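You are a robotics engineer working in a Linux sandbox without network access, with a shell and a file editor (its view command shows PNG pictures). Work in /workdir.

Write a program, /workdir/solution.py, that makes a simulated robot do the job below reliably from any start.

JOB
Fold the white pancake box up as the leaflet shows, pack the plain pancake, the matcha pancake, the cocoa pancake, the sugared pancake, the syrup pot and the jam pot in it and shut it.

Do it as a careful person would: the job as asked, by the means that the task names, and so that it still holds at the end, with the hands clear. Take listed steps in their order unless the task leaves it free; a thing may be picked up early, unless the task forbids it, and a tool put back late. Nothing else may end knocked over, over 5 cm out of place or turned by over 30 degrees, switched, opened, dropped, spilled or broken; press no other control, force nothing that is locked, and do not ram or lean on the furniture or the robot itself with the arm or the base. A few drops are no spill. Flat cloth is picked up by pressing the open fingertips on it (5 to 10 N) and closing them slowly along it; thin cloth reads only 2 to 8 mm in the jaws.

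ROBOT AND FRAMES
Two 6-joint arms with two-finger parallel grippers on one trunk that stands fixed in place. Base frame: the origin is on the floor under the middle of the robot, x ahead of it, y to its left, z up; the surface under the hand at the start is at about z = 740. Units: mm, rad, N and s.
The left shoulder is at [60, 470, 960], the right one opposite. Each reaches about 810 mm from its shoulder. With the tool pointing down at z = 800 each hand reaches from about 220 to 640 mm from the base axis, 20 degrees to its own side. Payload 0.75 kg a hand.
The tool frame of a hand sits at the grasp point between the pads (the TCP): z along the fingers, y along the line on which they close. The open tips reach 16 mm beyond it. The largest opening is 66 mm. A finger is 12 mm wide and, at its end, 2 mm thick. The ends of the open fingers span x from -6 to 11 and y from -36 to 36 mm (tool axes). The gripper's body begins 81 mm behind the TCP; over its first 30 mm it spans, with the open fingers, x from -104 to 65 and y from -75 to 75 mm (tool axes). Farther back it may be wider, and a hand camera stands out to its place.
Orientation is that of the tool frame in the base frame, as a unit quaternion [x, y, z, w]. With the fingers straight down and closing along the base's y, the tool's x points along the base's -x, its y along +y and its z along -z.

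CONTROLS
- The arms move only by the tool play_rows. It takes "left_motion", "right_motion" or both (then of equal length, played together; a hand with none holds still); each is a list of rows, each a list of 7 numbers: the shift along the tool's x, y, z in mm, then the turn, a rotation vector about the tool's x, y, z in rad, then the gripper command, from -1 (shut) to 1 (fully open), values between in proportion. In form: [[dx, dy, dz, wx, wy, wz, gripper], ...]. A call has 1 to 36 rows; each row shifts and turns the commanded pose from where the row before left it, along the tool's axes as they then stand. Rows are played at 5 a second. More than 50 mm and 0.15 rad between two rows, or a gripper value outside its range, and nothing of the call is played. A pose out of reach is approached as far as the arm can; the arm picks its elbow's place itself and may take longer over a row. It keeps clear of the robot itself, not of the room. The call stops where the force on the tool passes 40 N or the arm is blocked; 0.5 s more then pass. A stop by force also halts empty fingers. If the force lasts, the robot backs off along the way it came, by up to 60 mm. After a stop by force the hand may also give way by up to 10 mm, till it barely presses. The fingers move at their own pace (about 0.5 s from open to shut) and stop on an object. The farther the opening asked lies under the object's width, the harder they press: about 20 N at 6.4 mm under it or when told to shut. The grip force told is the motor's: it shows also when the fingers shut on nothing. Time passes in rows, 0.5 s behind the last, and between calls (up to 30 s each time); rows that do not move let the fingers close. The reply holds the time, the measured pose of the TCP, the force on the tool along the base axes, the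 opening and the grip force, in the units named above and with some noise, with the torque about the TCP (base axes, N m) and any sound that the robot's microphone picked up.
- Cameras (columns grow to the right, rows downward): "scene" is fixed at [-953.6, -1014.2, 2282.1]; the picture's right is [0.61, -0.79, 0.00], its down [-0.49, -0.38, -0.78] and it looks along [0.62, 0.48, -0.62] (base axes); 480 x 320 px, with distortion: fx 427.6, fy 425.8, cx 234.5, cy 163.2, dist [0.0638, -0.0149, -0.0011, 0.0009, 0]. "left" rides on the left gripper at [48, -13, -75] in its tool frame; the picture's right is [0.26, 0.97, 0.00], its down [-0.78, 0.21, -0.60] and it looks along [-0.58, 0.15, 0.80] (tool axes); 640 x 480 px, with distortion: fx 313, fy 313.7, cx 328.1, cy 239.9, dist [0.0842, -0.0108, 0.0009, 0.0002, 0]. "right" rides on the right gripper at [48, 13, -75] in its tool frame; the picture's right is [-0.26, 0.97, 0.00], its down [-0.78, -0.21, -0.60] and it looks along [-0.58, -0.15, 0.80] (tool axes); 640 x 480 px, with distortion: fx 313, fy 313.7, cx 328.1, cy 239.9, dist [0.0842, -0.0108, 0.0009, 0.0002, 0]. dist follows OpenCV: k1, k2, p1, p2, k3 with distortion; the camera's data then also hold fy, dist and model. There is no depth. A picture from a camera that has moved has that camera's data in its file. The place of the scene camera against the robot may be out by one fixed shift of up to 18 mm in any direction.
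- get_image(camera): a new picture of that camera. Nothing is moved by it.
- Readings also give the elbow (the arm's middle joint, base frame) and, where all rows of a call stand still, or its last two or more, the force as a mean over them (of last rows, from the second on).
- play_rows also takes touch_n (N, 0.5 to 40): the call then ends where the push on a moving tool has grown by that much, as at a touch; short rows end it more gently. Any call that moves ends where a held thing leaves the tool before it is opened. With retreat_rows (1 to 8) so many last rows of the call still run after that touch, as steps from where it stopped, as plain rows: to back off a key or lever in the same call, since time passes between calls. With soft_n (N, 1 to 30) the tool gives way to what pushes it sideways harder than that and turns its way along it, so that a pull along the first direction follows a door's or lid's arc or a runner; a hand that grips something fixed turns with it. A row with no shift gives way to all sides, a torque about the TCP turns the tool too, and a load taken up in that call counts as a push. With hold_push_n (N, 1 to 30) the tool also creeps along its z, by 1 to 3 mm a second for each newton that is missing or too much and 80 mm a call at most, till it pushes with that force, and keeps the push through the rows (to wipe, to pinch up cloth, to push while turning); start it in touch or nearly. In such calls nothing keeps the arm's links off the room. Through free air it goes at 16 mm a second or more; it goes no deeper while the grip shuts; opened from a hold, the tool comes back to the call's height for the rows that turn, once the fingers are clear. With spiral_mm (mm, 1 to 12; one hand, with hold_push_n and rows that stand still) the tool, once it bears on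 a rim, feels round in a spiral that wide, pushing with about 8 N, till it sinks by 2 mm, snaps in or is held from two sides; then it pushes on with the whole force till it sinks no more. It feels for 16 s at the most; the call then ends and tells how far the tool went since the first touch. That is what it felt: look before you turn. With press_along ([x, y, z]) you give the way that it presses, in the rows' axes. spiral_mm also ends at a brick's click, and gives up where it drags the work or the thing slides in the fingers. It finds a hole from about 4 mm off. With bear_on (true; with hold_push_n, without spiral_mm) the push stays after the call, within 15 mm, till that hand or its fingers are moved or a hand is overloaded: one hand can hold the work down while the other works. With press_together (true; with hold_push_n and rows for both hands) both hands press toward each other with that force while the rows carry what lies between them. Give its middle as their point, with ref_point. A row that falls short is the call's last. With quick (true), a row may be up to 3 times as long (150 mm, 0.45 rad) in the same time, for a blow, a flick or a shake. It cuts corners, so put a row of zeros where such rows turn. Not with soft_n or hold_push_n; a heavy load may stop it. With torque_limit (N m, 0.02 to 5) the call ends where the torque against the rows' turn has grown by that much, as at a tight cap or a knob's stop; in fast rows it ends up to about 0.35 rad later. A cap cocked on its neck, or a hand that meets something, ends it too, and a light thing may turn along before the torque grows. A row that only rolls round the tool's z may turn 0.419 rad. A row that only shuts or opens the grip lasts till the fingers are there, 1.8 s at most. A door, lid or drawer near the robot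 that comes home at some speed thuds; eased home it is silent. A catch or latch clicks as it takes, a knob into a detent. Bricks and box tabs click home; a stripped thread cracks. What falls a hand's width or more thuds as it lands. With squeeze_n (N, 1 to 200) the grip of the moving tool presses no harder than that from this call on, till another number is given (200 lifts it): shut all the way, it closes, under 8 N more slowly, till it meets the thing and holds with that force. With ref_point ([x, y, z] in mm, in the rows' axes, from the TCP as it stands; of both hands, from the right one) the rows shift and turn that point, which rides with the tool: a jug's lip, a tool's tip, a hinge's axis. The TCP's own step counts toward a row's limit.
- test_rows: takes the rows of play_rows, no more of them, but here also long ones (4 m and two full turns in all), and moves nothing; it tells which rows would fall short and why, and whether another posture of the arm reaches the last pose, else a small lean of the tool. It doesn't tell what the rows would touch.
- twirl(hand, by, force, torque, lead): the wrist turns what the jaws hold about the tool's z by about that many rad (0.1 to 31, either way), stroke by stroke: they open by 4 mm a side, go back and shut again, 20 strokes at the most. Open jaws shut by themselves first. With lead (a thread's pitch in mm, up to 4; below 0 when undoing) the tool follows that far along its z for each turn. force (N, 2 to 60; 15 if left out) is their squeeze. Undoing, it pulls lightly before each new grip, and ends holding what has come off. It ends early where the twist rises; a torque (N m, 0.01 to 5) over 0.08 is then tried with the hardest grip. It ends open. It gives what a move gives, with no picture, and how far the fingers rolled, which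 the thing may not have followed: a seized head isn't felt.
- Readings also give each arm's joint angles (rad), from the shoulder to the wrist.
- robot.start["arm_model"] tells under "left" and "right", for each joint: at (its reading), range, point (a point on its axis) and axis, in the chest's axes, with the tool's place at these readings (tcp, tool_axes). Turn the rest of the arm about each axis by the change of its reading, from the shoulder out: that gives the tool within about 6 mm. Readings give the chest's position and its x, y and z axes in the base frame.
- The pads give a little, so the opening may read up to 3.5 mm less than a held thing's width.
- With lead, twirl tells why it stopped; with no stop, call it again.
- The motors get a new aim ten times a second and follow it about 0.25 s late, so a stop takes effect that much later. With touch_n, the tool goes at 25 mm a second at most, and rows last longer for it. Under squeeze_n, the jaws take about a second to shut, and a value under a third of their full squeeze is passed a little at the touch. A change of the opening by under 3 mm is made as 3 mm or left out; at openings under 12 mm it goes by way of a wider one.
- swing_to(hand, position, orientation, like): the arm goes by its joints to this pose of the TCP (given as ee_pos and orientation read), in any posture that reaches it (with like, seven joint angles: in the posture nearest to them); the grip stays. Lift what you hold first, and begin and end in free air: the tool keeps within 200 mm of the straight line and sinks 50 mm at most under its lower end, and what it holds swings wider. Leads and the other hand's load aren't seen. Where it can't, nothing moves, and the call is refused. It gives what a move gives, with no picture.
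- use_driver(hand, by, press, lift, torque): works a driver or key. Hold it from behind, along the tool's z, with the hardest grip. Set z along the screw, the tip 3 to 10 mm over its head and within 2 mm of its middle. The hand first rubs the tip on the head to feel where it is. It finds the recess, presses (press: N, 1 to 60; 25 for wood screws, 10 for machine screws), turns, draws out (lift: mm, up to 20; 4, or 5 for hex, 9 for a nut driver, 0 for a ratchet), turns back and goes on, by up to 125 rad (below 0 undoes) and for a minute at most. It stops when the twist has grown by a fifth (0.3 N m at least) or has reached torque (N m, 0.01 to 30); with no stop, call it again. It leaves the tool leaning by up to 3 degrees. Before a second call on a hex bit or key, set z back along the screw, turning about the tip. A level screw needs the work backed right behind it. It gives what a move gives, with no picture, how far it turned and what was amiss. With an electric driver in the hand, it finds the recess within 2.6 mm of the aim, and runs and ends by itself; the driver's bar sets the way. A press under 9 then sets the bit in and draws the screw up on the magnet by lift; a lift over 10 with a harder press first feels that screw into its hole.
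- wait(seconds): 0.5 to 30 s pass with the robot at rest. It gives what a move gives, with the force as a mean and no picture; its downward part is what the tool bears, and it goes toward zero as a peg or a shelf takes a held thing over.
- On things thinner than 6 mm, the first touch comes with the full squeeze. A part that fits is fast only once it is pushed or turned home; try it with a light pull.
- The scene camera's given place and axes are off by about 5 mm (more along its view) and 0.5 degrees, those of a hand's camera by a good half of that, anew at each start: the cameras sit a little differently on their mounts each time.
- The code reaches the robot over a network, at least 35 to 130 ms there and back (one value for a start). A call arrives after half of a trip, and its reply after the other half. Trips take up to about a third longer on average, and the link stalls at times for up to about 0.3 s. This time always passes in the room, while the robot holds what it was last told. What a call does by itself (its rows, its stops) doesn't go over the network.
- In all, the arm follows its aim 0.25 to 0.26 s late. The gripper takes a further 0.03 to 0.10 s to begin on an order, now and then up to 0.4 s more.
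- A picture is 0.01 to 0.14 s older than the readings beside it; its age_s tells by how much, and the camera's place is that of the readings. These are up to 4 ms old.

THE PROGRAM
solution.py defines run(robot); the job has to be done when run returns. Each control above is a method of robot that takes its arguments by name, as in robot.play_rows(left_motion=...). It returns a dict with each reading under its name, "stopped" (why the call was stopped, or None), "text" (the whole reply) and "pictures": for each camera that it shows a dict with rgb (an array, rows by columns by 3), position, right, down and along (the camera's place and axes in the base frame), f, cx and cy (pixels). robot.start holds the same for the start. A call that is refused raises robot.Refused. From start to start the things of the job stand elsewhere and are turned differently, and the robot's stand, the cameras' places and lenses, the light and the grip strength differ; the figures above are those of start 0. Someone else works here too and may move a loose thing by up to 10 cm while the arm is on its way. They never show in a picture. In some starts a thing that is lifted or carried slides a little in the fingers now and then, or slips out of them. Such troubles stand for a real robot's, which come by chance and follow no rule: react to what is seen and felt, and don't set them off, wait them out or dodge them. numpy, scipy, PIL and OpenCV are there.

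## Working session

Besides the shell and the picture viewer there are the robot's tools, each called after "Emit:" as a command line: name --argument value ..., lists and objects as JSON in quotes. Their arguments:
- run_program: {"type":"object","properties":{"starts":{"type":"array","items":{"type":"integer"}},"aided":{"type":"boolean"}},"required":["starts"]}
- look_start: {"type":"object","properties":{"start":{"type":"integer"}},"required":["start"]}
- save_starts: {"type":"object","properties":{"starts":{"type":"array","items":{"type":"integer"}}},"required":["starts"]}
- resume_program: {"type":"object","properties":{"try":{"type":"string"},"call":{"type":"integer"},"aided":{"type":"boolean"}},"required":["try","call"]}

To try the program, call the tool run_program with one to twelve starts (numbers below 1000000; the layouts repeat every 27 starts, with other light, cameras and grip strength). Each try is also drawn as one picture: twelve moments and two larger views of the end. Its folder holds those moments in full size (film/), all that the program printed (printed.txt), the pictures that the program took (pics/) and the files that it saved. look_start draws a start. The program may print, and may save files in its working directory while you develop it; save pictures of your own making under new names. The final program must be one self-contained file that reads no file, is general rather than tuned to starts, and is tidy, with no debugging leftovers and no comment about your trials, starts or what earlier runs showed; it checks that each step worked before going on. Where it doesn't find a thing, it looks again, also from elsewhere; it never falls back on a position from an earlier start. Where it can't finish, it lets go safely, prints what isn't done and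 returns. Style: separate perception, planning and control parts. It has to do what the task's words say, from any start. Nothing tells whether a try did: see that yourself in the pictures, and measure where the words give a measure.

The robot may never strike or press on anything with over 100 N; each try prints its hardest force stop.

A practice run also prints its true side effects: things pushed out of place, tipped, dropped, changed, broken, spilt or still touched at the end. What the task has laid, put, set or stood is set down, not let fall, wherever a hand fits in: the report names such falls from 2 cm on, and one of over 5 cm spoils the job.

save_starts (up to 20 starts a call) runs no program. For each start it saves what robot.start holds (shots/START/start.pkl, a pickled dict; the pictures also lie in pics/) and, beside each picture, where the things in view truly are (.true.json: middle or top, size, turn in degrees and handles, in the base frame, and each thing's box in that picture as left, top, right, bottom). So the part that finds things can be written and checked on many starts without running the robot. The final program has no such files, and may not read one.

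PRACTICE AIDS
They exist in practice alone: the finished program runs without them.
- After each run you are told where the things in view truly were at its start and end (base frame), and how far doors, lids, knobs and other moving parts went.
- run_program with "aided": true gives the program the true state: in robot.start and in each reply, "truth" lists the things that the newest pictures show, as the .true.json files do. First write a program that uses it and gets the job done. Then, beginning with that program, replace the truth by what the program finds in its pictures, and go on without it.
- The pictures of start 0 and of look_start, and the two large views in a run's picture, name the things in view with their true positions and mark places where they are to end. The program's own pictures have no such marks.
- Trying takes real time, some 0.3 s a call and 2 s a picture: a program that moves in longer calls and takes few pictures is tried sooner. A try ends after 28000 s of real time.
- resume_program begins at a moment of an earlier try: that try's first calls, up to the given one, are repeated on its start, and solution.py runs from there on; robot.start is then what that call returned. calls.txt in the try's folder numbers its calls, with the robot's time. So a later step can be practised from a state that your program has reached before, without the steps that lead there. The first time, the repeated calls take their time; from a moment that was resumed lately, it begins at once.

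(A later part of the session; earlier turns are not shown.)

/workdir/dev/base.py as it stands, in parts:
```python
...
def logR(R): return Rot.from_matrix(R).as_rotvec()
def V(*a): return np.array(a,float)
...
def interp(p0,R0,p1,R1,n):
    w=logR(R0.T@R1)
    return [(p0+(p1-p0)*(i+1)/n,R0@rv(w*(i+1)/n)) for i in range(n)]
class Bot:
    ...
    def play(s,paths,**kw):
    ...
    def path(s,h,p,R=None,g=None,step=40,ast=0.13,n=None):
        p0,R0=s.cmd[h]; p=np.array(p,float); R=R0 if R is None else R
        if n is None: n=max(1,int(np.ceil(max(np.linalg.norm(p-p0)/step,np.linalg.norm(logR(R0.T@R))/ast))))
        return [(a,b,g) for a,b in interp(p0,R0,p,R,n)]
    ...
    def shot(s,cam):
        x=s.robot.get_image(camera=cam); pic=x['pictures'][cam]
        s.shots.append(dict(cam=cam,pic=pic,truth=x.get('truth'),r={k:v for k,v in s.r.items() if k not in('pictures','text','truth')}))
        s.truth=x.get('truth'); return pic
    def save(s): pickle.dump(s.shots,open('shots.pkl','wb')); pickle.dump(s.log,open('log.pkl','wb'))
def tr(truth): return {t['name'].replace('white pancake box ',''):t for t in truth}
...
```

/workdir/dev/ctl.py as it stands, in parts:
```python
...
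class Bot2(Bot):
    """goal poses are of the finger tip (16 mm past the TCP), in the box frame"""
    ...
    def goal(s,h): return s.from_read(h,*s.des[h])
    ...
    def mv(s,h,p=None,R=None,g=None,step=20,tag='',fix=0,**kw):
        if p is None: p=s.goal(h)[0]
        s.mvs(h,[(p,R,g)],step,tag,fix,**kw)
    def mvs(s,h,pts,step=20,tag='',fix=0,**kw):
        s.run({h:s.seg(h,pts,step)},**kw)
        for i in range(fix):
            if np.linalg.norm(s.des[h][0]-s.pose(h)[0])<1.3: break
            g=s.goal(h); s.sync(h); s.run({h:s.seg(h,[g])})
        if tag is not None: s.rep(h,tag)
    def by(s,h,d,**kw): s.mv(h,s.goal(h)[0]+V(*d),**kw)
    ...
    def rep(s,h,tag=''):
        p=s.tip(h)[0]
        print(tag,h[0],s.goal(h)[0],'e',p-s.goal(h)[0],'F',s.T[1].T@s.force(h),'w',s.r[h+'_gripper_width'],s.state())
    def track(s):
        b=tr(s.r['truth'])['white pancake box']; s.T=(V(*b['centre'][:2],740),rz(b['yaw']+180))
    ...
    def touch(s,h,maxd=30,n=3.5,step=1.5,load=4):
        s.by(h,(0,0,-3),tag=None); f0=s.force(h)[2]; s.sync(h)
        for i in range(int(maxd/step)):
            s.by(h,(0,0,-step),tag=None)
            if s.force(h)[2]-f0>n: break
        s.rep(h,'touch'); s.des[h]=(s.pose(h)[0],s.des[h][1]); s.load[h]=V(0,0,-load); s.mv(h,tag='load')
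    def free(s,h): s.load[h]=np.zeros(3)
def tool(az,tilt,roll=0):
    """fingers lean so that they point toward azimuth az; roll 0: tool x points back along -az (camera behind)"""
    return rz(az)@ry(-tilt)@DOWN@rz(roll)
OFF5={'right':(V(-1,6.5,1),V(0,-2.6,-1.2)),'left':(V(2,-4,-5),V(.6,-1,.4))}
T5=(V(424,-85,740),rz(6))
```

View /tmp/a.png

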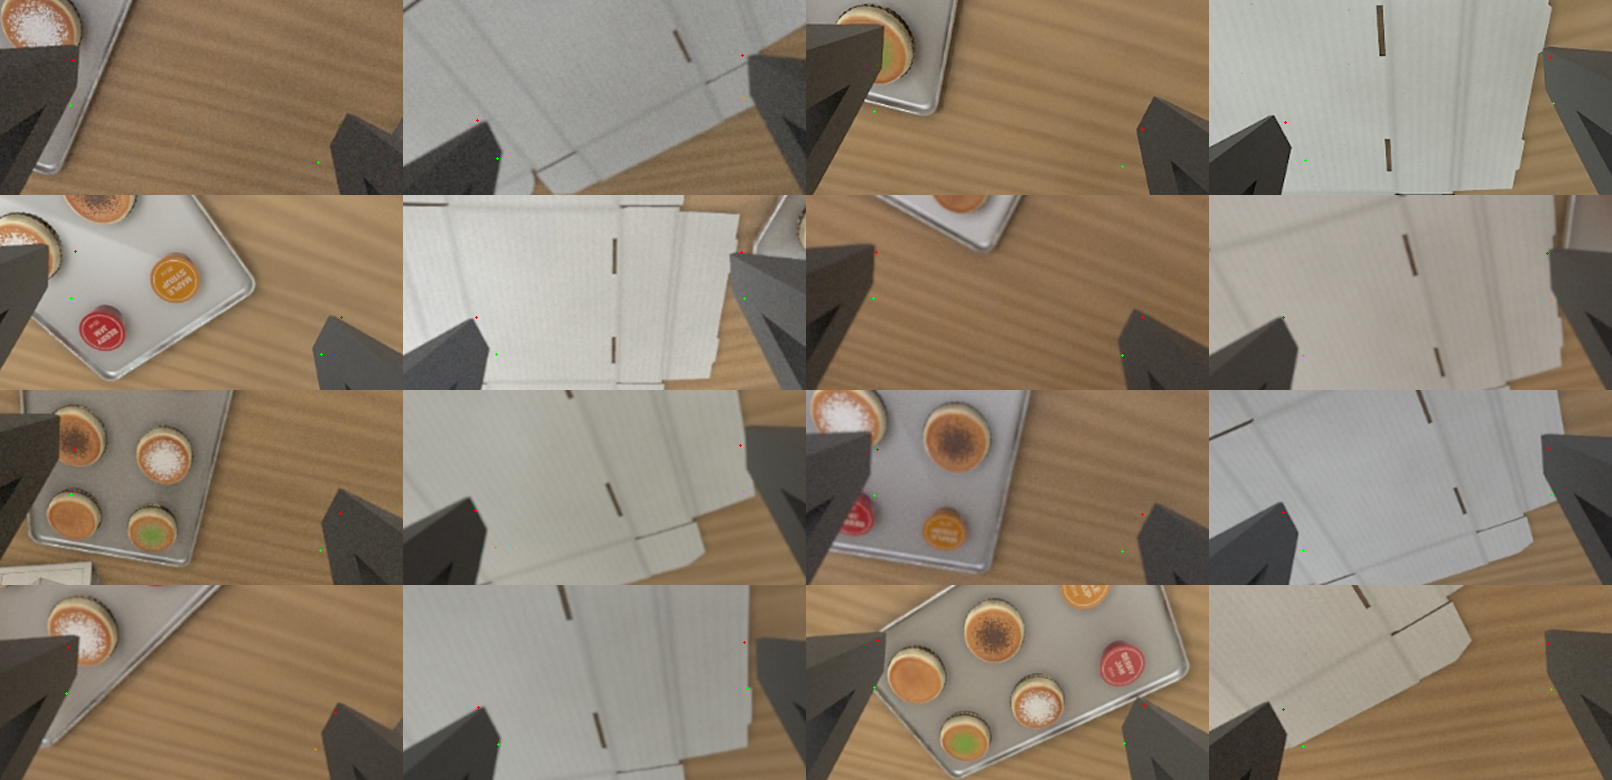

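```bash
cd /workdir; cat > solution.py <<'EOF'
import sys; sys.path.insert(0,'/workdir/dev')
from ctl import *
def run(robot):
    b=Bot2(robot,T5,OFF5)
    RL=tool(-80,35)
    b.mv('right',(-128,20,100),tool(0,12,-90),66,tag=None)
    b.mv('left',(50,35,60),RL,0,tag=None)
    b.mv('left',(50,35,14),fix=1,tag=None); b.touch('left',load=25)
    for tilt,slope in ((6,0.6),(12,1.0),(20,1.0),(20,2),(8,2)):
        print('---',tilt,slope)
        b.track()
        b.mv('right',(-126,20,30),tool(0,tilt,-90),tag=None)
        b.mv('right',(-126,20,10+33*np.sin(np.radians(tilt))),fix=1,tag=None); b.touch('right',load=2)
        b.by('right',V(16,0,0),step=4)
        b.free('right'); p=b.goal('right')[0]
        b.mvs('right',[(p+V(8*slope,0,8),),(p+V(16*slope+3,0,16),)],step=6)
        if tr(b.r['truth'])['right side']['now']>8: break
    b.shot('right')
    b.mvs('right',[((-87,20,31),),((-72,20,36),)],step=6)
    b.shot('right'); b.shot('left')
    if tr(b.r['truth'])['right side']['now']>8:
      for u in (-115,-62,-110,-52,-105,-42,-100): b.mv('right',(u,20,36),step=10)
    b.shot('right'); b.shot('left')
    robot.wait(seconds=10); b.mv('right',(-110,20,100))
    b.shot('scene')
    b.save()
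EOF
```

```text
(no output)
```

Emit:
run_program --starts '[5]' --aided true

```text
start 5: the program crashed; ended at 19 s after 13 calls; force stops 0; side effects: none; picture: runs/017_start5/film.png
truly, at the start (base frame, mm): white pancake box middle [424.0, -85.0, 741.0], turned -174.0 degrees; plain pancake middle [354.0, 323.0, 756.0], turned 93.0 degrees; white pancake box inside top [424.0, -87.0, 743.0], turned -174.0 degrees; matcha pancake middle [358.0, 237.0, 756.0], turned 173.0 degrees; cocoa pancake middle [444.0, 327.0, 756.0], turned -107.0 degrees; sugared pancake middle [448.0, 242.0, 756.0], turned -27.0 degrees; syrup pot middle [533.0, 332.0, 756.0], turned -87.0 degrees; jam pot middle [538.0, 246.0, 756.0], turned -87.0 degrees; steel tray middle [448.0, 285.0, 746.0], turned -87.0 degrees; white pancake box right front ear middle [286.0, 8.0, 741.0], turned to -0.0 degrees (shut 90.0, open 0.0); white pancake box right side middle [297.0, -99.0, 741.0], turned to 0.0 degrees (shut 90.0, open 0.0); white pancake box front wall middle [413.0, 22.0, 741.0], turned to -0.0 degrees (shut 90.0, open 0.0); white pancake box wall top middle [410.0, 52.0, 741.0], turned to -0.0 degrees (shut 90.0, open 0.0); white pancake box inner wall middle [407.0, 81.0, 741.0], turned to -0.0 degrees (shut 90.0, open 0.0); white pancake box right back ear middle [308.0, -206.0, 741.0], turned to 0.0 degrees (shut 90.0, open 0.0); white pancake box back wall middle [436.0, -193.0, 741.0], turned to -0.0 degrees (shut 90.0, open 0.0)
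truly, at the end (base frame, mm): white pancake box middle [425.0, -86.0, 742.0], turned -174.0 degrees; plain pancake middle [354.0, 323.0, 756.0], turned 93.0 degrees; white pancake box inside top [425.0, -87.0, 743.0], turned -174.0 degrees; matcha pancake middle [358.0, 237.0, 756.0], turned 173.0 degrees; cocoa pancake middle [444.0, 327.0, 756.0], turned -107.0 degrees; sugared pancake middle [448.0, 242.0, 756.0], turned -27.0 degrees; syrup pot middle [533.0, 332.0, 756.0], turned -87.0 degrees; jam pot middle [538.0, 246.0, 756.0], turned -87.0 degrees; white pancake box front wall middle [413.0, 22.0, 742.0], turned to 0.0 degrees (shut 90.0, open 0.0); white pancake box left side middle [552.0, -73.0, 742.0], turned to 0.0 degrees (shut 90.0, open 0.0); white pancake box left front ear middle [541.0, 34.0, 742.0], turned to 0.0 degrees (shut 90.0, open 0.0); white pancake box wall top middle [410.0, 52.0, 742.0], turned to -0.0 degrees (shut 90.0, open 0.0); white pancake box right side middle [297.0, -99.0, 742.0], turned to 0.0 degrees (shut 90.0, open 0.0); white pancake box inner wall middle [407.0, 81.0, 742.0], turned to -0.0 degrees (shut 90.0, open 0.0); white pancake box right front ear middle [286.0, 8.0, 742.0], turned to 0.0 degrees (shut 90.0, open 0.0); white pancake box right back ear middle [308.0, -206.0, 742.0], turned to 0.0 degrees (shut 90.0, open 0.0)
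truly, parts that move: white pancake box right front ear turns from 90 (shut) to 0 (open) degrees: -0 at the start, -0 to -0 on the way, 0 at the end; white pancake box right side turns from 90 (shut) to 0 (open) degrees: 0 at the start, 0 to 0 on the way, 0 at the end; white pancake box front wall turns from 90 (shut) to 0 (open) degrees: -0 at the start, -0 to -0 on the way, 0 at the end; white pancake box wall top turns from 90 (shut) to 0 (open) degrees: -0 at the start, -0 to -0 on the way, -0 at the end; white pancake box inner wall turns from 90 (shut) to 0 (open) degrees: -0 at the start, -0 to -0 on the way, -0 at the end; white pancake box right back ear turns from 90 (shut) to 0 (open) degrees: 0 at the start, 0 to 0 on the way, 0 at the end; white pancake box back wall turns from 90 (shut) to 0 (open) degrees: -0 at the start, -0 to -0 on the way, -0 at the end; white pancake box right lid wing turns from 90 (shut) to 0 (open) degrees: 0 at the start, 0 to 0 on the way, 0 at the end
Traceback (most recent call last):
  File "solution.py", line 8, in run
    b.mv('left',(50,35,14),fix=1,tag=None); b.touch('left',load=25)
                                            ~~~~~~~^^^^^^^^^^^^^^^^
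  File "/workdir/dev/ctl.py", line 69, in touch
    s.rep(h,'touch'); s.des[h]=(s.pose(h)[0],s.des[h][1]); s.load[h]=V(0,0,-load); s.mv(h,tag='load')
                                                                                   ~~~~^^^^^^^^^^^^^^
  File "/workdir/dev/ctl.py", line 44, in mv
    s.mvs(h,[(p,R,g)],step,tag,fix,**kw)
    ~~~~~^^^^^^^^^^^^^^^^^^^^^^^^^^^^^^^
  File "/workdir/dev/ctl.py", line 46, in mvs
    s.run({h:s.seg(h,pts,step)},**kw)
    ~~~~~^^^^^^^^^^^^^^^^^^^^^^^^^^^^
  File "/workdir/dev/ctl.py", line 34, in run
    return s.play(out,**kw)
           ~~~~~~^^^^^^^^^^
  File "/workdir/dev/base.py", line 47, in play
    s.r=s.robot.play_rows(**a,**kw)
        ~~~~~~~~~~~~~~~~~^^^^^^^^^^
Refused: row 1 steps farther than a row can; nothing moved
```

```bash
cd /workdir; dev/lg
```

```text
/workdir/runs/017_start5
touch l [52 35.3 0.6] e [2.4 -0.4 5.7] F [-3.1 4.8 4.9] w 0.0 [425, -86, 741] -174.0 0 
           ~~~~~~~~~~~~^^
Refused: row 1 steps farther than a row can; nothing moved
```

```bash
cd /workdir; ls; ls dev runs | head -80; cat dev/base.py; cat dev/ctl.py
```

```text
dev
pics
runs
shots
solution.py
start0
dev:
__pycache__
base.py
ctl.py
fit0.py
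last.sh
lg
mont.py
plot.py
vis.py

runs:
003_start5
004_start5
005_start5
006_start5
007_start5
008_start5
009_start5
010_start5
011_start5
012_start23
012_start5
012_start8
013_start5
014_start5
015_start5
016_start5
017_start5
import numpy as np, json, pickle
from scipy.spatial.transform import Rotation as Rot
np.set_printoptions(precision=1,suppress=True,linewidth=200)
DOWN=np.array([[-1.,0,0],[0,1,0],[0,0,-1]])
def rv(v): return Rot.from_rotvec(v).as_matrix()
def rz(a): return rv([0,0,np.radians(a)])
def ry(a): return rv([0,np.radians(a),0])
def rx(a): return rv([np.radians(a),0,0])
def logR(R): return Rot.from_matrix(R).as_rotvec()
def V(*a): return np.array(a,float)
SH={'left':V(60,470,960),'right':V(60,-470,960)}
def ik(h,p,R):
    """returns wrist dist, (j1,j2,j3,j4,j5,j6) with right-arm sign convention"""
    w=p-200*R[:,2]-SH[h]; d=np.linalg.norm(w); a,b=305.9,300.
    j1=np.arctan2(w[1],w[0]); dd=min(d,a+b-1e-6)
    j3=np.arccos((dd*dd-a*a-b*b)/(2*a*b))
    j2=np.arctan2(np.hypot(w[0],w[1]),w[2])-np.arctan2(b*np.sin(j3),a+b*np.cos(j3))
    F=rv([0,0,j1])@rv([0,j2+j3,0])
    M=F.T@R
    j5=np.arccos(np.clip(M[2,2],-1,1)); j4=np.arctan2(M[1,2],M[0,2]); j6=np.arctan2(M[2,1],-M[2,0])
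    return d,np.array([j1,j2,j3,j4,j5,j6])
def aim(z,yhint):
    z=np.array(z,float); z/=np.linalg.norm(z); y=np.array(yhint,float); y=y-z*(y@z); y/=np.linalg.norm(y)
    return np.c_[np.cross(y,z),y,z]
def interp(p0,R0,p1,R1,n):
    w=logR(R0.T@R1)
    return [(p0+(p1-p0)*(i+1)/n,R0@rv(w*(i+1)/n)) for i in range(n)]
class Bot:
    def __init__(s,robot):
        import sys; sys.stdout=open('log.txt','w',buffering=1)
        s.robot=robot; s.r=robot.start; s.log=[]; s.shots=[]
        if 'left_ee_pos' not in s.r: s.r=robot.wait(seconds=0.5)
        s.cmd={h:s.pose(h) for h in SH}; s.g={h:min(1,s.r[h+'_gripper_width']/33-1) for h in SH}
    def pose(s,h): return V(*s.r[h+'_ee_pos']),Rot.from_quat(s.r[h+'_orientation']).as_matrix()
    def force(s,h): return V(*s.r[h+'_contact_force'])
    def play(s,paths,**kw):
        n=max(len(v) for v in paths.values())
        for k in range(0,n,36):
            a={}; c0=dict(s.cmd)
            for h,path in paths.items():
                rows=[]; p,R=s.cmd[h]
                for i in range(k,min(n,k+36)):
                    e=path[min(i,len(path)-1)]
                    if len(e)>2 and e[2] is not None: s.g[h]=e[2]
                    rows.append([*map(float,R.T@(e[0]-p)),*map(float,logR(R.T@e[1])),float(np.clip(s.g[h],-1,1))]); p,R=e[0],e[1]
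                s.cmd[h]=(p,R); a[h+'_motion']=rows
            s.r=s.robot.play_rows(**a,**kw)
            s.log.append({h:(s.cmd[h],s.pose(h),s.force(h),s.r[h+'_ft_torque']) for h in SH})
            extra=[l for l in s.r['text'].split('\n') if not l.startswith(('left_','right_','chest','time_s','truth','stops so far','stopped in')) and 'joints allow' not in l]
            if extra or (s.r['stopped'] and 'as was asked' not in s.r['stopped']): print('   !',s.r['stopped'],[e.replace('out of reach, approached as far as the arm can','') for e in extra])
            if s.r['stopped']:
                for h in paths:
                    if 'row\'s line' in s.r['stopped']:
                        d=s.cmd[h][0]-c0[h][0]; t=(s.pose(h)[0]-c0[h][0])@d/max(d@d,1e-9); s.cmd[h]=(c0[h][0]+t*d,s.cmd[h][1])
                    else: s.cmd[h]=s.pose(h)
                break
        return s.r
    def path(s,h,p,R=None,g=None,step=40,ast=0.13,n=None):
        p0,R0=s.cmd[h]; p=np.array(p,float); R=R0 if R is None else R
        if n is None: n=max(1,int(np.ceil(max(np.linalg.norm(p-p0)/step,np.linalg.norm(logR(R0.T@R))/ast))))
        return [(a,b,g) for a,b in interp(p0,R0,p,R,n)]
    def go(s,h,p,R=None,g=None,step=40,ast=0.13,n=None,**kw):
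        return s.play({h:s.path(h,p,R,g,step,ast,n)},**kw)
    def show(s,h,tag=''):
        p,R=s.pose(h); c,C=s.cmd[h]
        print(tag,h,'t',s.r['time_s'],'p',p,'err',p-c,'rot',np.degrees(logR(R@C.T)),'F',s.force(h),'w',s.r[h+'_gripper_width'])
    def shot(s,cam):
        x=s.robot.get_image(camera=cam); pic=x['pictures'][cam]
        s.shots.append(dict(cam=cam,pic=pic,truth=x.get('truth'),r={k:v for k,v in s.r.items() if k not in('pictures','text','truth')}))
        s.truth=x.get('truth'); return pic
    def save(s): pickle.dump(s.shots,open('shots.pkl','wb')); pickle.dump(s.log,open('log.pkl','wb'))
def tr(truth): return {t['name'].replace('white pancake box ',''):t for t in truth}
def angles(truth):
    t=tr(truth); b=t.get('white pancake box',{})
    return f"box {b.get('centre')} yaw {b.get('yaw')} tilt {b.get('tilt')} | "+', '.join(f"{n} {v['now']:.0f}" for n,v in sorted(t.items()) if 'now' in v)
UA,FA,TL,OFF=305.9,300.,200.,0.1955
def fk(h,q):
    A=rv([0,0,q[0]]); B=A@rv([0,q[1],0]); C=B@rv([0,q[2],0]); D=C@rv([0,0,q[3]]); E=D@rv([0,q[4],0]); R=E@rv([0,0,q[5]])
    e=SH[h]+UA*B[:,2]; w=e+FA*C[:,2]; p=w+TL*R[:,2]
    ax=[A[:,2],B[:,1],C[:,1],D[:,2],E[:,1],R[:,2]]; pt=[SH[h],SH[h],e,w,w,w]
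    J=np.array([np.r_[np.cross(a,p-o),a] for a,o in zip(ax,pt)]).T
    return p,R,J
from base import *
KJ=V(90,260,250,60,160,30)
def G(w): return w/33-1
def lead(q,s):
    r=306*np.sin(q[1])+200*np.sin(q[1]+q[2])
    return (s*V(3,8+0.0325*r,8,0,4,0)+V(0,-2-0.0625*r,-2,0,0,0))/1000
class Bot2(Bot):
    """goal poses are of the finger tip (16 mm past the TCP), in the box frame"""
    def __init__(s,robot,T,off):
        super().__init__(robot); s.T=T; s.off={h:(v[0].copy(),v[1].copy()) for h,v in off.items()}
        s.des={h:s.pose(h) for h in SH}; s.dir={h:np.zeros(6) for h in SH}; s.trim={h:np.zeros(6) for h in SH}; s.load={h:np.zeros(3) for h in SH}
        for h in SH: s.sync(h,True)
    def to_read(s,h,p,R):
        dp,dr=s.off[h]; Rw=s.T[1]@R; pw=s.T[0]+s.T[1]@V(*p)-16*Rw[:,2]
        return pw-dp, rv(-np.radians(dr))@Rw
    def from_read(s,h,p,R):
        dp,dr=s.off[h]; Rw=rv(np.radians(dr))@R
        return s.T[1].T@(p+dp+16*Rw[:,2]-s.T[0]), s.T[1].T@Rw
    def tip(s,h): return s.from_read(h,*s.pose(h))
    def goal(s,h): return s.from_read(h,*s.des[h])
    def ff(s,h,q):
        J=fk(h,q)[2]; return J@(lead(q,s.dir[h])+J[:3].T@(s.T[1]@s.load[h])/1000/KJ)
    def run(s,paths,**kw):
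        out={}
        for h,path in paths.items():
            o=[]; q0=ik(h,*s.des[h])[1]
            for e in path:
                p,R=s.to_read(h,e[0],e[1]); d,q=ik(h,p,R)
                if d>600: print('   reach',h,round(d))
                s.dir[h]=np.clip(s.dir[h]+((q-q0+np.pi)%(2*np.pi)-np.pi)/0.0015,-1,1); q0=q; s.des[h]=(p,R)
                x=s.ff(h,q)+s.trim[h]
                o.append((p+x[:3],rv(x[3:])@R,None if len(e)<3 or e[2] is None else G(e[2])))
            out[h]=o
        return s.play(out,**kw)
    def seg(s,h,pts,step=20,ast=0.08):
        p0,R0=s.goal(h); out=[]
        for e in pts:
            p=V(*e[0]); R=R0 if len(e)<2 or e[1] is None else e[1]; g=e[2] if len(e)>2 else None
            n=max(1,int(np.ceil(max(np.linalg.norm(p-p0)/step,np.linalg.norm(logR(R0.T@R))/ast))))
            out+=[(a,b,g) for a,b in interp(p0,R0,p,R,n)]; p0,R0=p,R
        return out
    def mv(s,h,p=None,R=None,g=None,step=20,tag='',fix=0,**kw):
        if p is None: p=s.goal(h)[0]
        s.mvs(h,[(p,R,g)],step,tag,fix,**kw)
    def mvs(s,h,pts,step=20,tag='',fix=0,**kw):
        s.run({h:s.seg(h,pts,step)},**kw)
        for i in range(fix):
            if np.linalg.norm(s.des[h][0]-s.pose(h)[0])<1.3: break
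            g=s.goal(h); s.sync(h); s.run({h:s.seg(h,[g])})
        if tag is not None: s.rep(h,tag)
    def by(s,h,d,**kw): s.mv(h,s.goal(h)[0]+V(*d),**kw)
    def state(s):
        t=tr(s.r.get('truth') or []); b=t.get('white pancake box',{})
        ab=lambda n:''.join(w[0] for w in n.split()) if ' ' in n else n
        return f"{[int(x) for x in b.get('centre',[])]} {b.get('yaw')} {b.get('tilt')} "+' '.join(f"{ab(n)} {v['now']:.0f}" for n,v in sorted(t.items()) if abs(v.get('now',0))>0.9)
    def rep(s,h,tag=''):
        p=s.tip(h)[0]
        print(tag,h[0],s.goal(h)[0],'e',p-s.goal(h)[0],'F',s.T[1].T@s.force(h),'w',s.r[h+'_gripper_width'],s.state())
    def track(s):
        b=tr(s.r['truth'])['white pancake box']; s.T=(V(*b['centre'][:2],740),rz(b['yaw']+180))
    def sync(s,h,rot=False):
        p,R=s.pose(h); s.des[h]=(p,R if rot else s.des[h][1])
        s.trim[h]=np.r_[s.cmd[h][0]-p,logR(s.cmd[h][1]@s.des[h][1].T)]-s.ff(h,ik(h,*s.des[h])[1])
    def touch(s,h,maxd=30,n=3.5,step=1.5,load=4):
        s.by(h,(0,0,-3),tag=None); f0=s.force(h)[2]; s.sync(h)
        for i in range(int(maxd/step)):
            s.by(h,(0,0,-step),tag=None)
            if s.force(h)[2]-f0>n: break
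        s.rep(h,'touch'); s.des[h]=(s.pose(h)[0],s.des[h][1]); s.load[h]=V(0,0,-load); s.mv(h,tag='load')
    def free(s,h): s.load[h]=np.zeros(3)
def tool(az,tilt,roll=0):
    """fingers lean so that they point toward azimuth az; roll 0: tool x points back along -az (camera behind)"""
    return rz(az)@ry(-tilt)@DOWN@rz(roll)
OFF5={'right':(V(-1,6.5,1),V(0,-2.6,-1.2)),'left':(V(2,-4,-5),V(.6,-1,.4))}
T5=(V(424,-85,740),rz(6))
```

```bash
cd /workdir; cat solution.py; cat dev/vis.py; cat dev/fit0.py; cat dev/lg; cat dev/mont.py dev/plot.py; cat dev/last.sh
```

```text
import sys; sys.path.insert(0,'/workdir/dev')
from ctl import *
def run(robot):
    b=Bot2(robot,T5,OFF5)
    RL=tool(-80,35)
    b.mv('right',(-128,20,100),tool(0,12,-90),66,tag=None)
    b.mv('left',(50,35,60),RL,0,tag=None)
    b.mv('left',(50,35,14),fix=1,tag=None); b.touch('left',load=25)
    for tilt,slope in ((6,0.6),(12,1.0),(20,1.0),(20,2),(8,2)):
        print('---',tilt,slope)
        b.track()
        b.mv('right',(-126,20,30),tool(0,tilt,-90),tag=None)
        b.mv('right',(-126,20,10+33*np.sin(np.radians(tilt))),fix=1,tag=None); b.touch('right',load=2)
        b.by('right',V(16,0,0),step=4)
        b.free('right'); p=b.goal('right')[0]
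        b.mvs('right',[(p+V(8*slope,0,8),),(p+V(16*slope+3,0,16),)],step=6)
        if tr(b.r['truth'])['right side']['now']>8: break
    b.shot('right')
    b.mvs('right',[((-87,20,31),),((-72,20,36),)],step=6)
    b.shot('right'); b.shot('left')
    if tr(b.r['truth'])['right side']['now']>8:
      for u in (-115,-62,-110,-52,-105,-42,-100): b.mv('right',(u,20,36),step=10)
    b.shot('right'); b.shot('left')
    robot.wait(seconds=10); b.mv('right',(-110,20,100))
    b.shot('scene')
    b.save()
from base import *
import cv2
from scipy.optimize import least_squares
from scipy.ndimage import map_coordinates
class Cam:
    def __init__(s,pic):
        s.p=np.array(pic['position'],float); R=np.c_[pic['right'],pic['down'],pic['along']]; u,_,vt=np.linalg.svd(R); s.R=u@vt
        s.K=np.array([[pic['f'],0,pic['cx']],[0,pic.get('fy',pic['f']),pic['cy']],[0,0,1.]]); s.d=np.array(pic.get('dist',[0]*5),float); s.rgb=pic.get('rgb')
    def moved(s,x):
        import copy; c=copy.copy(s); c.p=s.p+x[:3]; c.R=rv(x[3:6])@s.R; return c
    def proj(s,P):
        q=(np.atleast_2d(P)-s.p)@s.R; z=np.maximum(q[:,2],1e-3); x=q[:,0]/z; y=q[:,1]/z; r=np.minimum(x*x+y*y,4); k1,k2,p1,p2,k3=s.d
        f=1+k1*r+k2*r*r
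        return np.c_[(x*f+2*p1*x*y+p2*(r+2*x*x))*s.K[0,0]+s.K[0,2],(y*f+p1*(r+2*y*y)+2*p2*x*y)*s.K[1,1]+s.K[1,2]]
    def ray(s,uv):
        n=cv2.undistortPoints(np.array(uv,float).reshape(-1,1,2),s.K,s.d)[:,0]; return np.c_[n,np.ones(len(n))]@s.R.T
    def plane(s,uv,z):
        d=s.ray(uv); return s.p+d*((z-s.p[2])/d[:,2:3])
def boxT(x,y,yaw): return V(x,y,740),rz(yaw)
def ortho(cam,T,u0,u1,v0,v1,res=0.5,z=3,img=None):
    U,W=np.meshgrid(np.arange(u0,u1,res),np.arange(v0,v1,res),indexing='ij')
    P=np.c_[U.ravel(),W.ravel(),np.full(U.size,z)]@T[1].T+T[0]; uv=cam.proj(P).reshape(*U.shape,2).astype(np.float32)
    return cv2.remap(cam.rgb if img is None else img,uv[...,0],uv[...,1],cv2.INTER_LINEAR)
from vis import *
S=pickle.load(open('../runs/005_start5/shots.pkl','rb'))
T=boxT(424,-85,6)
half=[(0,191.5),(36,191.5),(37,194.5),(67,194.5),(68,191.5),(98,191.5),(98,141),(100,141),(100,134),(103,134),(145,134),(153,115),(153,80),(154.6,78),(154.6,-78),(153,-80),(153,-119),(143,-138),(103,-138),(97,-139),(112,-144),(125,-156),(135,-172),(143,-192),(143,-266),(97,-283),(97,-287.6),(90,-287.6),(78,-333),(0,-333)]
poly=np.array(half+[(-u,v) for u,v in half[-2:0:-1]])
def samples(poly,step=5,sign=1):
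    P=[];N=[]
    for a,b in zip(poly,np.roll(poly,-1,0)):
        L=np.linalg.norm(b-a)
        if L<12: continue
        t=(b-a)/L
        for s in np.arange(4,L-3,step): P.append(a+t*s); N.append([-t[1]*sign,t[0]*sign])
    return np.array(P),np.array(N)
P,N=samples(poly)
fm={}
for h in SH:
    m=np.max([cv2.GaussianBlur(s['pic']['rgb'],(0,0),1.5)[...,0] for s in S if s['cam']==h],0)<100
    fm[h]=cv2.dilate(m.astype(np.uint8),np.ones((7,7)))
def W(P,z=3): return np.c_[P,np.broadcast_to(z,len(P))]@T[1].T+T[0]
acc=[];X=[]
for s in S:
    c0=Cam(s['pic']); im=cv2.GaussianBlur(c0.rgb.astype(np.float32),(0,0),0.8); sig=im[...,2]
    x=np.zeros(6)
    for rng in(22,15,8,4,3,3):
        c=c0.moved(x); d=np.arange(-rng,rng+.01,0.25)
        uv=c.proj(W((P[:,None]+N[:,None]*d[None,:,None]).reshape(-1,2))).reshape(len(P),-1,2)
        ok=((uv>2)&(uv<[637,477])).all((1,2))&(map_coordinates(fm[s['cam']],[uv[...,1],uv[...,0]],order=0).max(1)==0)
        v=map_coordinates(sig,[uv[...,1],uv[...,0]],order=3); g=-np.gradient(v,axis=1); k=g.argmax(1); ok&=(k>0)&(k<len(d)-1)
        tgt=uv[np.arange(len(P)),k][ok]
        def res(x):
            q=(c0.moved(x).plane(tgt,743)-T[0])@T[1]; return np.r_[((q[:,:2]-P[ok])*N[ok]).sum(1),x[:3]/20,x[3:]/0.2]
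        r=least_squares(res,x,loss='soft_l1',f_scale=0.5,x_scale=[1,1,1,.01,.01,.01]); x=r.x
    c=c0.moved(x); h=s['cam']; p=V(*s['r'][h+'_ee_pos']); R=Rot.from_quat(s['r'][h+'_orientation']).as_matrix()
    pt=c.p+rv(x[3:])@(p-c0.p)
    print(h,p,ok.sum(),'res %.2f'%np.median(abs(r.fun)),'dTCP',pt-p,'rot',np.degrees(x[3:]),'| tool',R.T@(pt-p),np.degrees(R.T@x[3:]))
    o=ortho(c,T,-170,170,-345,205,0.35).astype(np.float32); m=ortho(c,T,-170,170,-345,205,0.35,img=(1-fm[h])*255)>250
    o/=np.percentile(o[m],80,axis=0)/200; o[~m]=np.nan; acc.append(o.astype(np.float16))
o=np.nan_to_num(np.nanmean(np.array(acc,np.float32),0)).clip(0,255).astype(np.uint8)
cv2.polylines(o,[np.round((poly[:,::-1]+[345,170])/0.35*16).astype(np.int32)],True,(255,0,0),1,cv2.LINE_AA,4)
cv2.imwrite('/tmp/a.png',o[...,::-1])
#!/bin/sh
cd $(sh /workdir/dev/last.sh); pwd; cut -c1-220 log.txt | tr -s ' ' | sed 's/\[ /[/g; s/\. / /g; s/\.\]/]/g; s/ \]/]/g'; tail -4 printed.txt | cut -c1-300
python3 /workdir/dev/mont.py ${1:-3} ${2:-480} $(ls pics/*.png | grep -v /000_ | tail -${3:-6}) 2>/dev/null
import sys,glob
from PIL import Image, ImageDraw
def mont(files,out='/tmp/a.png',cols=3,w=520):
    ims=[Image.open(f).convert('RGB') for f in files]; h=w*3//4
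    W=Image.new('RGB',(cols*w,((len(ims)+cols-1)//cols)*h))
    for i,(im,f) in enumerate(zip(ims,files)):
        im=im.resize((w,int(w*im.height/im.width)),Image.LANCZOS); ImageDraw.Draw(im).text((4,4),f.split('/')[-1],fill=(255,255,0))
        W.paste(im,((i%cols)*w,(i//cols)*h))
    W.save(out)
if __name__=='__main__':
    mont(sys.argv[3:],cols=int(sys.argv[1]),w=int(sys.argv[2]))
import numpy as np, cv2
COL=[(200,0,0),(0,0,220),(0,150,0),(0,140,220),(160,0,160),(100,100,100)]
def panel(series,title='',w=520,h=300,line=True):
    im=np.full((h,w,3),255,np.uint8); X=np.concatenate([np.asarray(s[0],float) for s in series]); Y=np.concatenate([np.asarray(s[1],float) for s in series])
    x0,x1,y0,y1=np.nanmin(X),np.nanmax(X)+1e-9,np.nanmin(Y),np.nanmax(Y)+1e-9
    f=lambda x,y:(int(45+(x-x0)/(x1-x0)*(w-55)),int(h-20-(y-y0)/(y1-y0)*(h-40)))
    for t in np.linspace(0,1,5):
        y=y0+t*(y1-y0); x=x0+t*(x1-x0); cv2.line(im,f(x0,y),f(x1,y),(225,)*3); cv2.line(im,f(x,y0),f(x,y1),(225,)*3)
        cv2.putText(im,'%.3g'%y,(0,f(x0,y)[1]+4),0,0.4,(0,0,0)); cv2.putText(im,'%.3g'%x,(f(x,y0)[0]-22,h-4),0,0.4,(0,0,0))
    for s,c in zip(series,COL*9):
        pts=[f(x,y) for x,y in zip(*s) if np.isfinite(x+y)]
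        for p in pts: cv2.circle(im,p,2,c,-1)
        if line: cv2.polylines(im,[np.array(pts)],False,c,1,cv2.LINE_AA)
    cv2.putText(im,title,(50,14),0,0.5,(0,0,0)); return im
def grid(ps,cols,out='/tmp/a.png'):
    while len(ps)%cols: ps.append(np.zeros_like(ps[0]))
    cv2.imwrite(out,np.vstack([np.hstack(ps[k:k+cols]) for k in range(0,len(ps),cols)]))
ls -d /workdir/runs/* | sort -V | tail -${1:-1} | head -1
```

```bash
cd /workdir; python3 - <<'E'
import re
s=open('dev/ctl.py').read()
s=s.replace("""            out[h]=o
        return s.play(out,**kw)""","""            out[h]=o
        n=max(len(o) for o in out.values()); fine={h:[] for h in out}; last={h:s.cmd[h] for h in out}
        for i in range(n):
            nx={h:o[min(i,len(o)-1)] for h,o in out.items()}
            k=max(1,max(int(np.ceil(max(np.linalg.norm(nx[h][0]-last[h][0])/45,np.linalg.norm(logR(last[h][1].T@nx[h][1]))/0.14))) for h in out))
            for h in out: fine[h]+=[(a,b,nx[h][2]) for a,b in interp(*last[h][:2],*nx[h][:2],k)]; last[h]=nx[h]
        return s.play(fine,**kw)""")
s=s.replace("""s.load[h]=V(0,0,-load); s.mv(h,tag='load')""","""s.press(h,load)
    def press(s,h,load):
        l0=-s.load[h][2]
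        for l in np.linspace(l0,load,int(abs(load-l0)//8)+2)[1:]: s.load[h]=V(0,0,-l); s.mv(h,tag=None)
        s.rep(h,'load')""")
open('dev/ctl.py','w').write(s)
E
ls pics start0/pics
```

```text
pics:

start0/pics:
000_left.json
000_left.png
000_right.json
000_right.png
000_scene.json
000_scene.png
```

Emit:
run_program --starts '[5]' --aided true

```text
start 5: the program ran to its end; ended at 45 s after 33 calls; force stops 0; side effects: pancake box is still touched; picture: runs/018_start5/film.png
truly, at the start (base frame, mm): white pancake box middle [424.0, -85.0, 741.0], turned -174.0 degrees; plain pancake middle [354.0, 323.0, 756.0], turned 93.0 degrees; white pancake box inside top [424.0, -87.0, 743.0], turned -174.0 degrees; matcha pancake middle [358.0, 237.0, 756.0], turned 173.0 degrees; cocoa pancake middle [444.0, 327.0, 756.0], turned -107.0 degrees; sugared pancake middle [448.0, 242.0, 756.0], turned -27.0 degrees; syrup pot middle [533.0, 332.0, 756.0], turned -87.0 degrees; jam pot middle [538.0, 246.0, 756.0], turned -87.0 degrees; steel tray middle [448.0, 285.0, 746.0], turned -87.0 degrees; white pancake box right front ear middle [286.0, 8.0, 741.0], turned to -0.0 degrees (shut 90.0, open 0.0); white pancake box right side middle [297.0, -99.0, 741.0], turned to 0.0 degrees (shut 90.0, open 0.0); white pancake box front wall middle [413.0, 22.0, 741.0], turned to -0.0 degrees (shut 90.0, open 0.0); white pancake box wall top middle [410.0, 52.0, 741.0], turned to -0.0 degrees (shut 90.0, open 0.0); white pancake box inner wall middle [407.0, 81.0, 741.0], turned to -0.0 degrees (shut 90.0, open 0.0); white pancake box right back ear middle [308.0, -206.0, 741.0], turned to 0.0 degrees (shut 90.0, open 0.0); white pancake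 box back wall middle [436.0, -193.0, 741.0], turned to -0.0 degrees (shut 90.0, open 0.0)
truly, at the end (base frame, mm): white pancake box middle [431.0, -84.0, 741.0], turned -174.0 degrees; plain pancake middle [354.0, 323.0, 756.0], turned 93.0 degrees; white pancake box inside top [431.0, -85.0, 743.0], turned -174.0 degrees; matcha pancake middle [358.0, 237.0, 756.0], turned 173.0 degrees; cocoa pancake middle [444.0, 327.0, 756.0], turned -107.0 degrees; sugared pancake middle [448.0, 242.0, 756.0], turned -27.0 degrees; syrup pot middle [533.0, 332.0, 756.0], turned -87.0 degrees; jam pot middle [538.0, 246.0, 756.0], turned -87.0 degrees; white pancake box front wall middle [420.0, 24.0, 742.0], turned to 0.0 degrees (shut 90.0, open 0.0); white pancake box left side middle [558.0, -71.0, 742.0], turned to 0.0 degrees (shut 90.0, open 0.0); white pancake box wall top middle [417.0, 54.0, 742.0], turned to -0.0 degrees (shut 90.0, open 0.0); white pancake box left front ear middle [547.0, 36.0, 742.0], turned to 0.0 degrees (shut 90.0, open 0.0); white pancake box right side middle [303.0, -96.0, 742.0], turned to 0.0 degrees (shut 90.0, open 0.0); white pancake box inner wall middle [414.0, 83.0, 742.0], turned to -0.0 degrees (shut 90.0, open 0.0); white pancake box right front ear middle [293.0, 11.0, 742.0], turned to 0.0 degrees (shut 90.0, open 0.0); white pancake box back wall middle [442.0, -191.0, 742.0], turned to 0.0 degrees (shut 90.0, open 0.0)
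truly, parts that move: white pancake box right front ear turns from 90 (shut) to 0 (open) degrees: -0 at the start, -0 to -0 on the way, 0 at the end; white pancake box right side turns from 90 (shut) to 0 (open) degrees: 0 at the start, 0 to 9.6 on the way, 0 at the end; white pancake box front wall turns from 90 (shut) to 0 (open) degrees: -0 at the start, -0 to 0.1 on the way, 0 at the end; white pancake box wall top turns from 90 (shut) to 0 (open) degrees: -0 at the start, -0 to -0 on the way, -0 at the end; white pancake box inner wall turns from 90 (shut) to 0 (open) degrees: -0 at the start, -0 to -0 on the way, -0 at the end; white pancake box right back ear turns from 90 (shut) to 0 (open) degrees: 0 at the start, 0 to 0 on the way, 0 at the end; white pancake box back wall turns from 90 (shut) to 0 (open) degrees: -0 at the start, -0 to -0 on the way, 0 at the end; white pancake box right lid wing turns from 90 (shut) to 0 (open) degrees: 0 at the start, 0 to 0 on the way, 0 at the end
```

```bash
cd /workdir; dev/lg
```

```text
/workdir/runs/018_start5
touch l [50.1 33.9 2.2] e [1.2 -0.3 4.1] F [-4.6 4.3 4.9] w 0.0 [424, -85, 742] -174.0 0 
load l [51.2 33.6 6.3] e [0.3 -0.5 -0.6] F [-4.9 6.3 25.2] w 0.0 [425, -86, 741] -174.0 0 
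--- 6 0.6
touch r [-128.5 17.4 3.1] e [-0.1 0.4 1.9] F [-4.5 -7.2 8.2] w 66.0 [425, -86, 741] -174.0 0 
load r [-128.4 18.1 5] e [-0.2 -0.3 -0.1] F [-2.4 -5.2 10.3] w 66.0 [425, -86, 741] -174.0 0 
 r [-112.4 18.1 5] e [-6.6 4 -0.3] F [-9 -5.6 2.5] w 66.0 [425, -86, 741] -174.0 0 
 r [-99.8 18.1 21] e [-14 5.8 -7.5] F [-11.9 -2.2 -5.9] w 66.0 [429, -84, 741] -174.0 0 rs 10
 r [-72 20 36] e [1.1 3.2 3.3] F [-4 -5.1 0.7] w 66.0 [431, -83, 741] -174.0 0 
 r [-110 20 100] e [1.5 1.4 4.9] F [3.5 5 -2.6] w 66.0 [431, -84, 741] -174.0 0 
```

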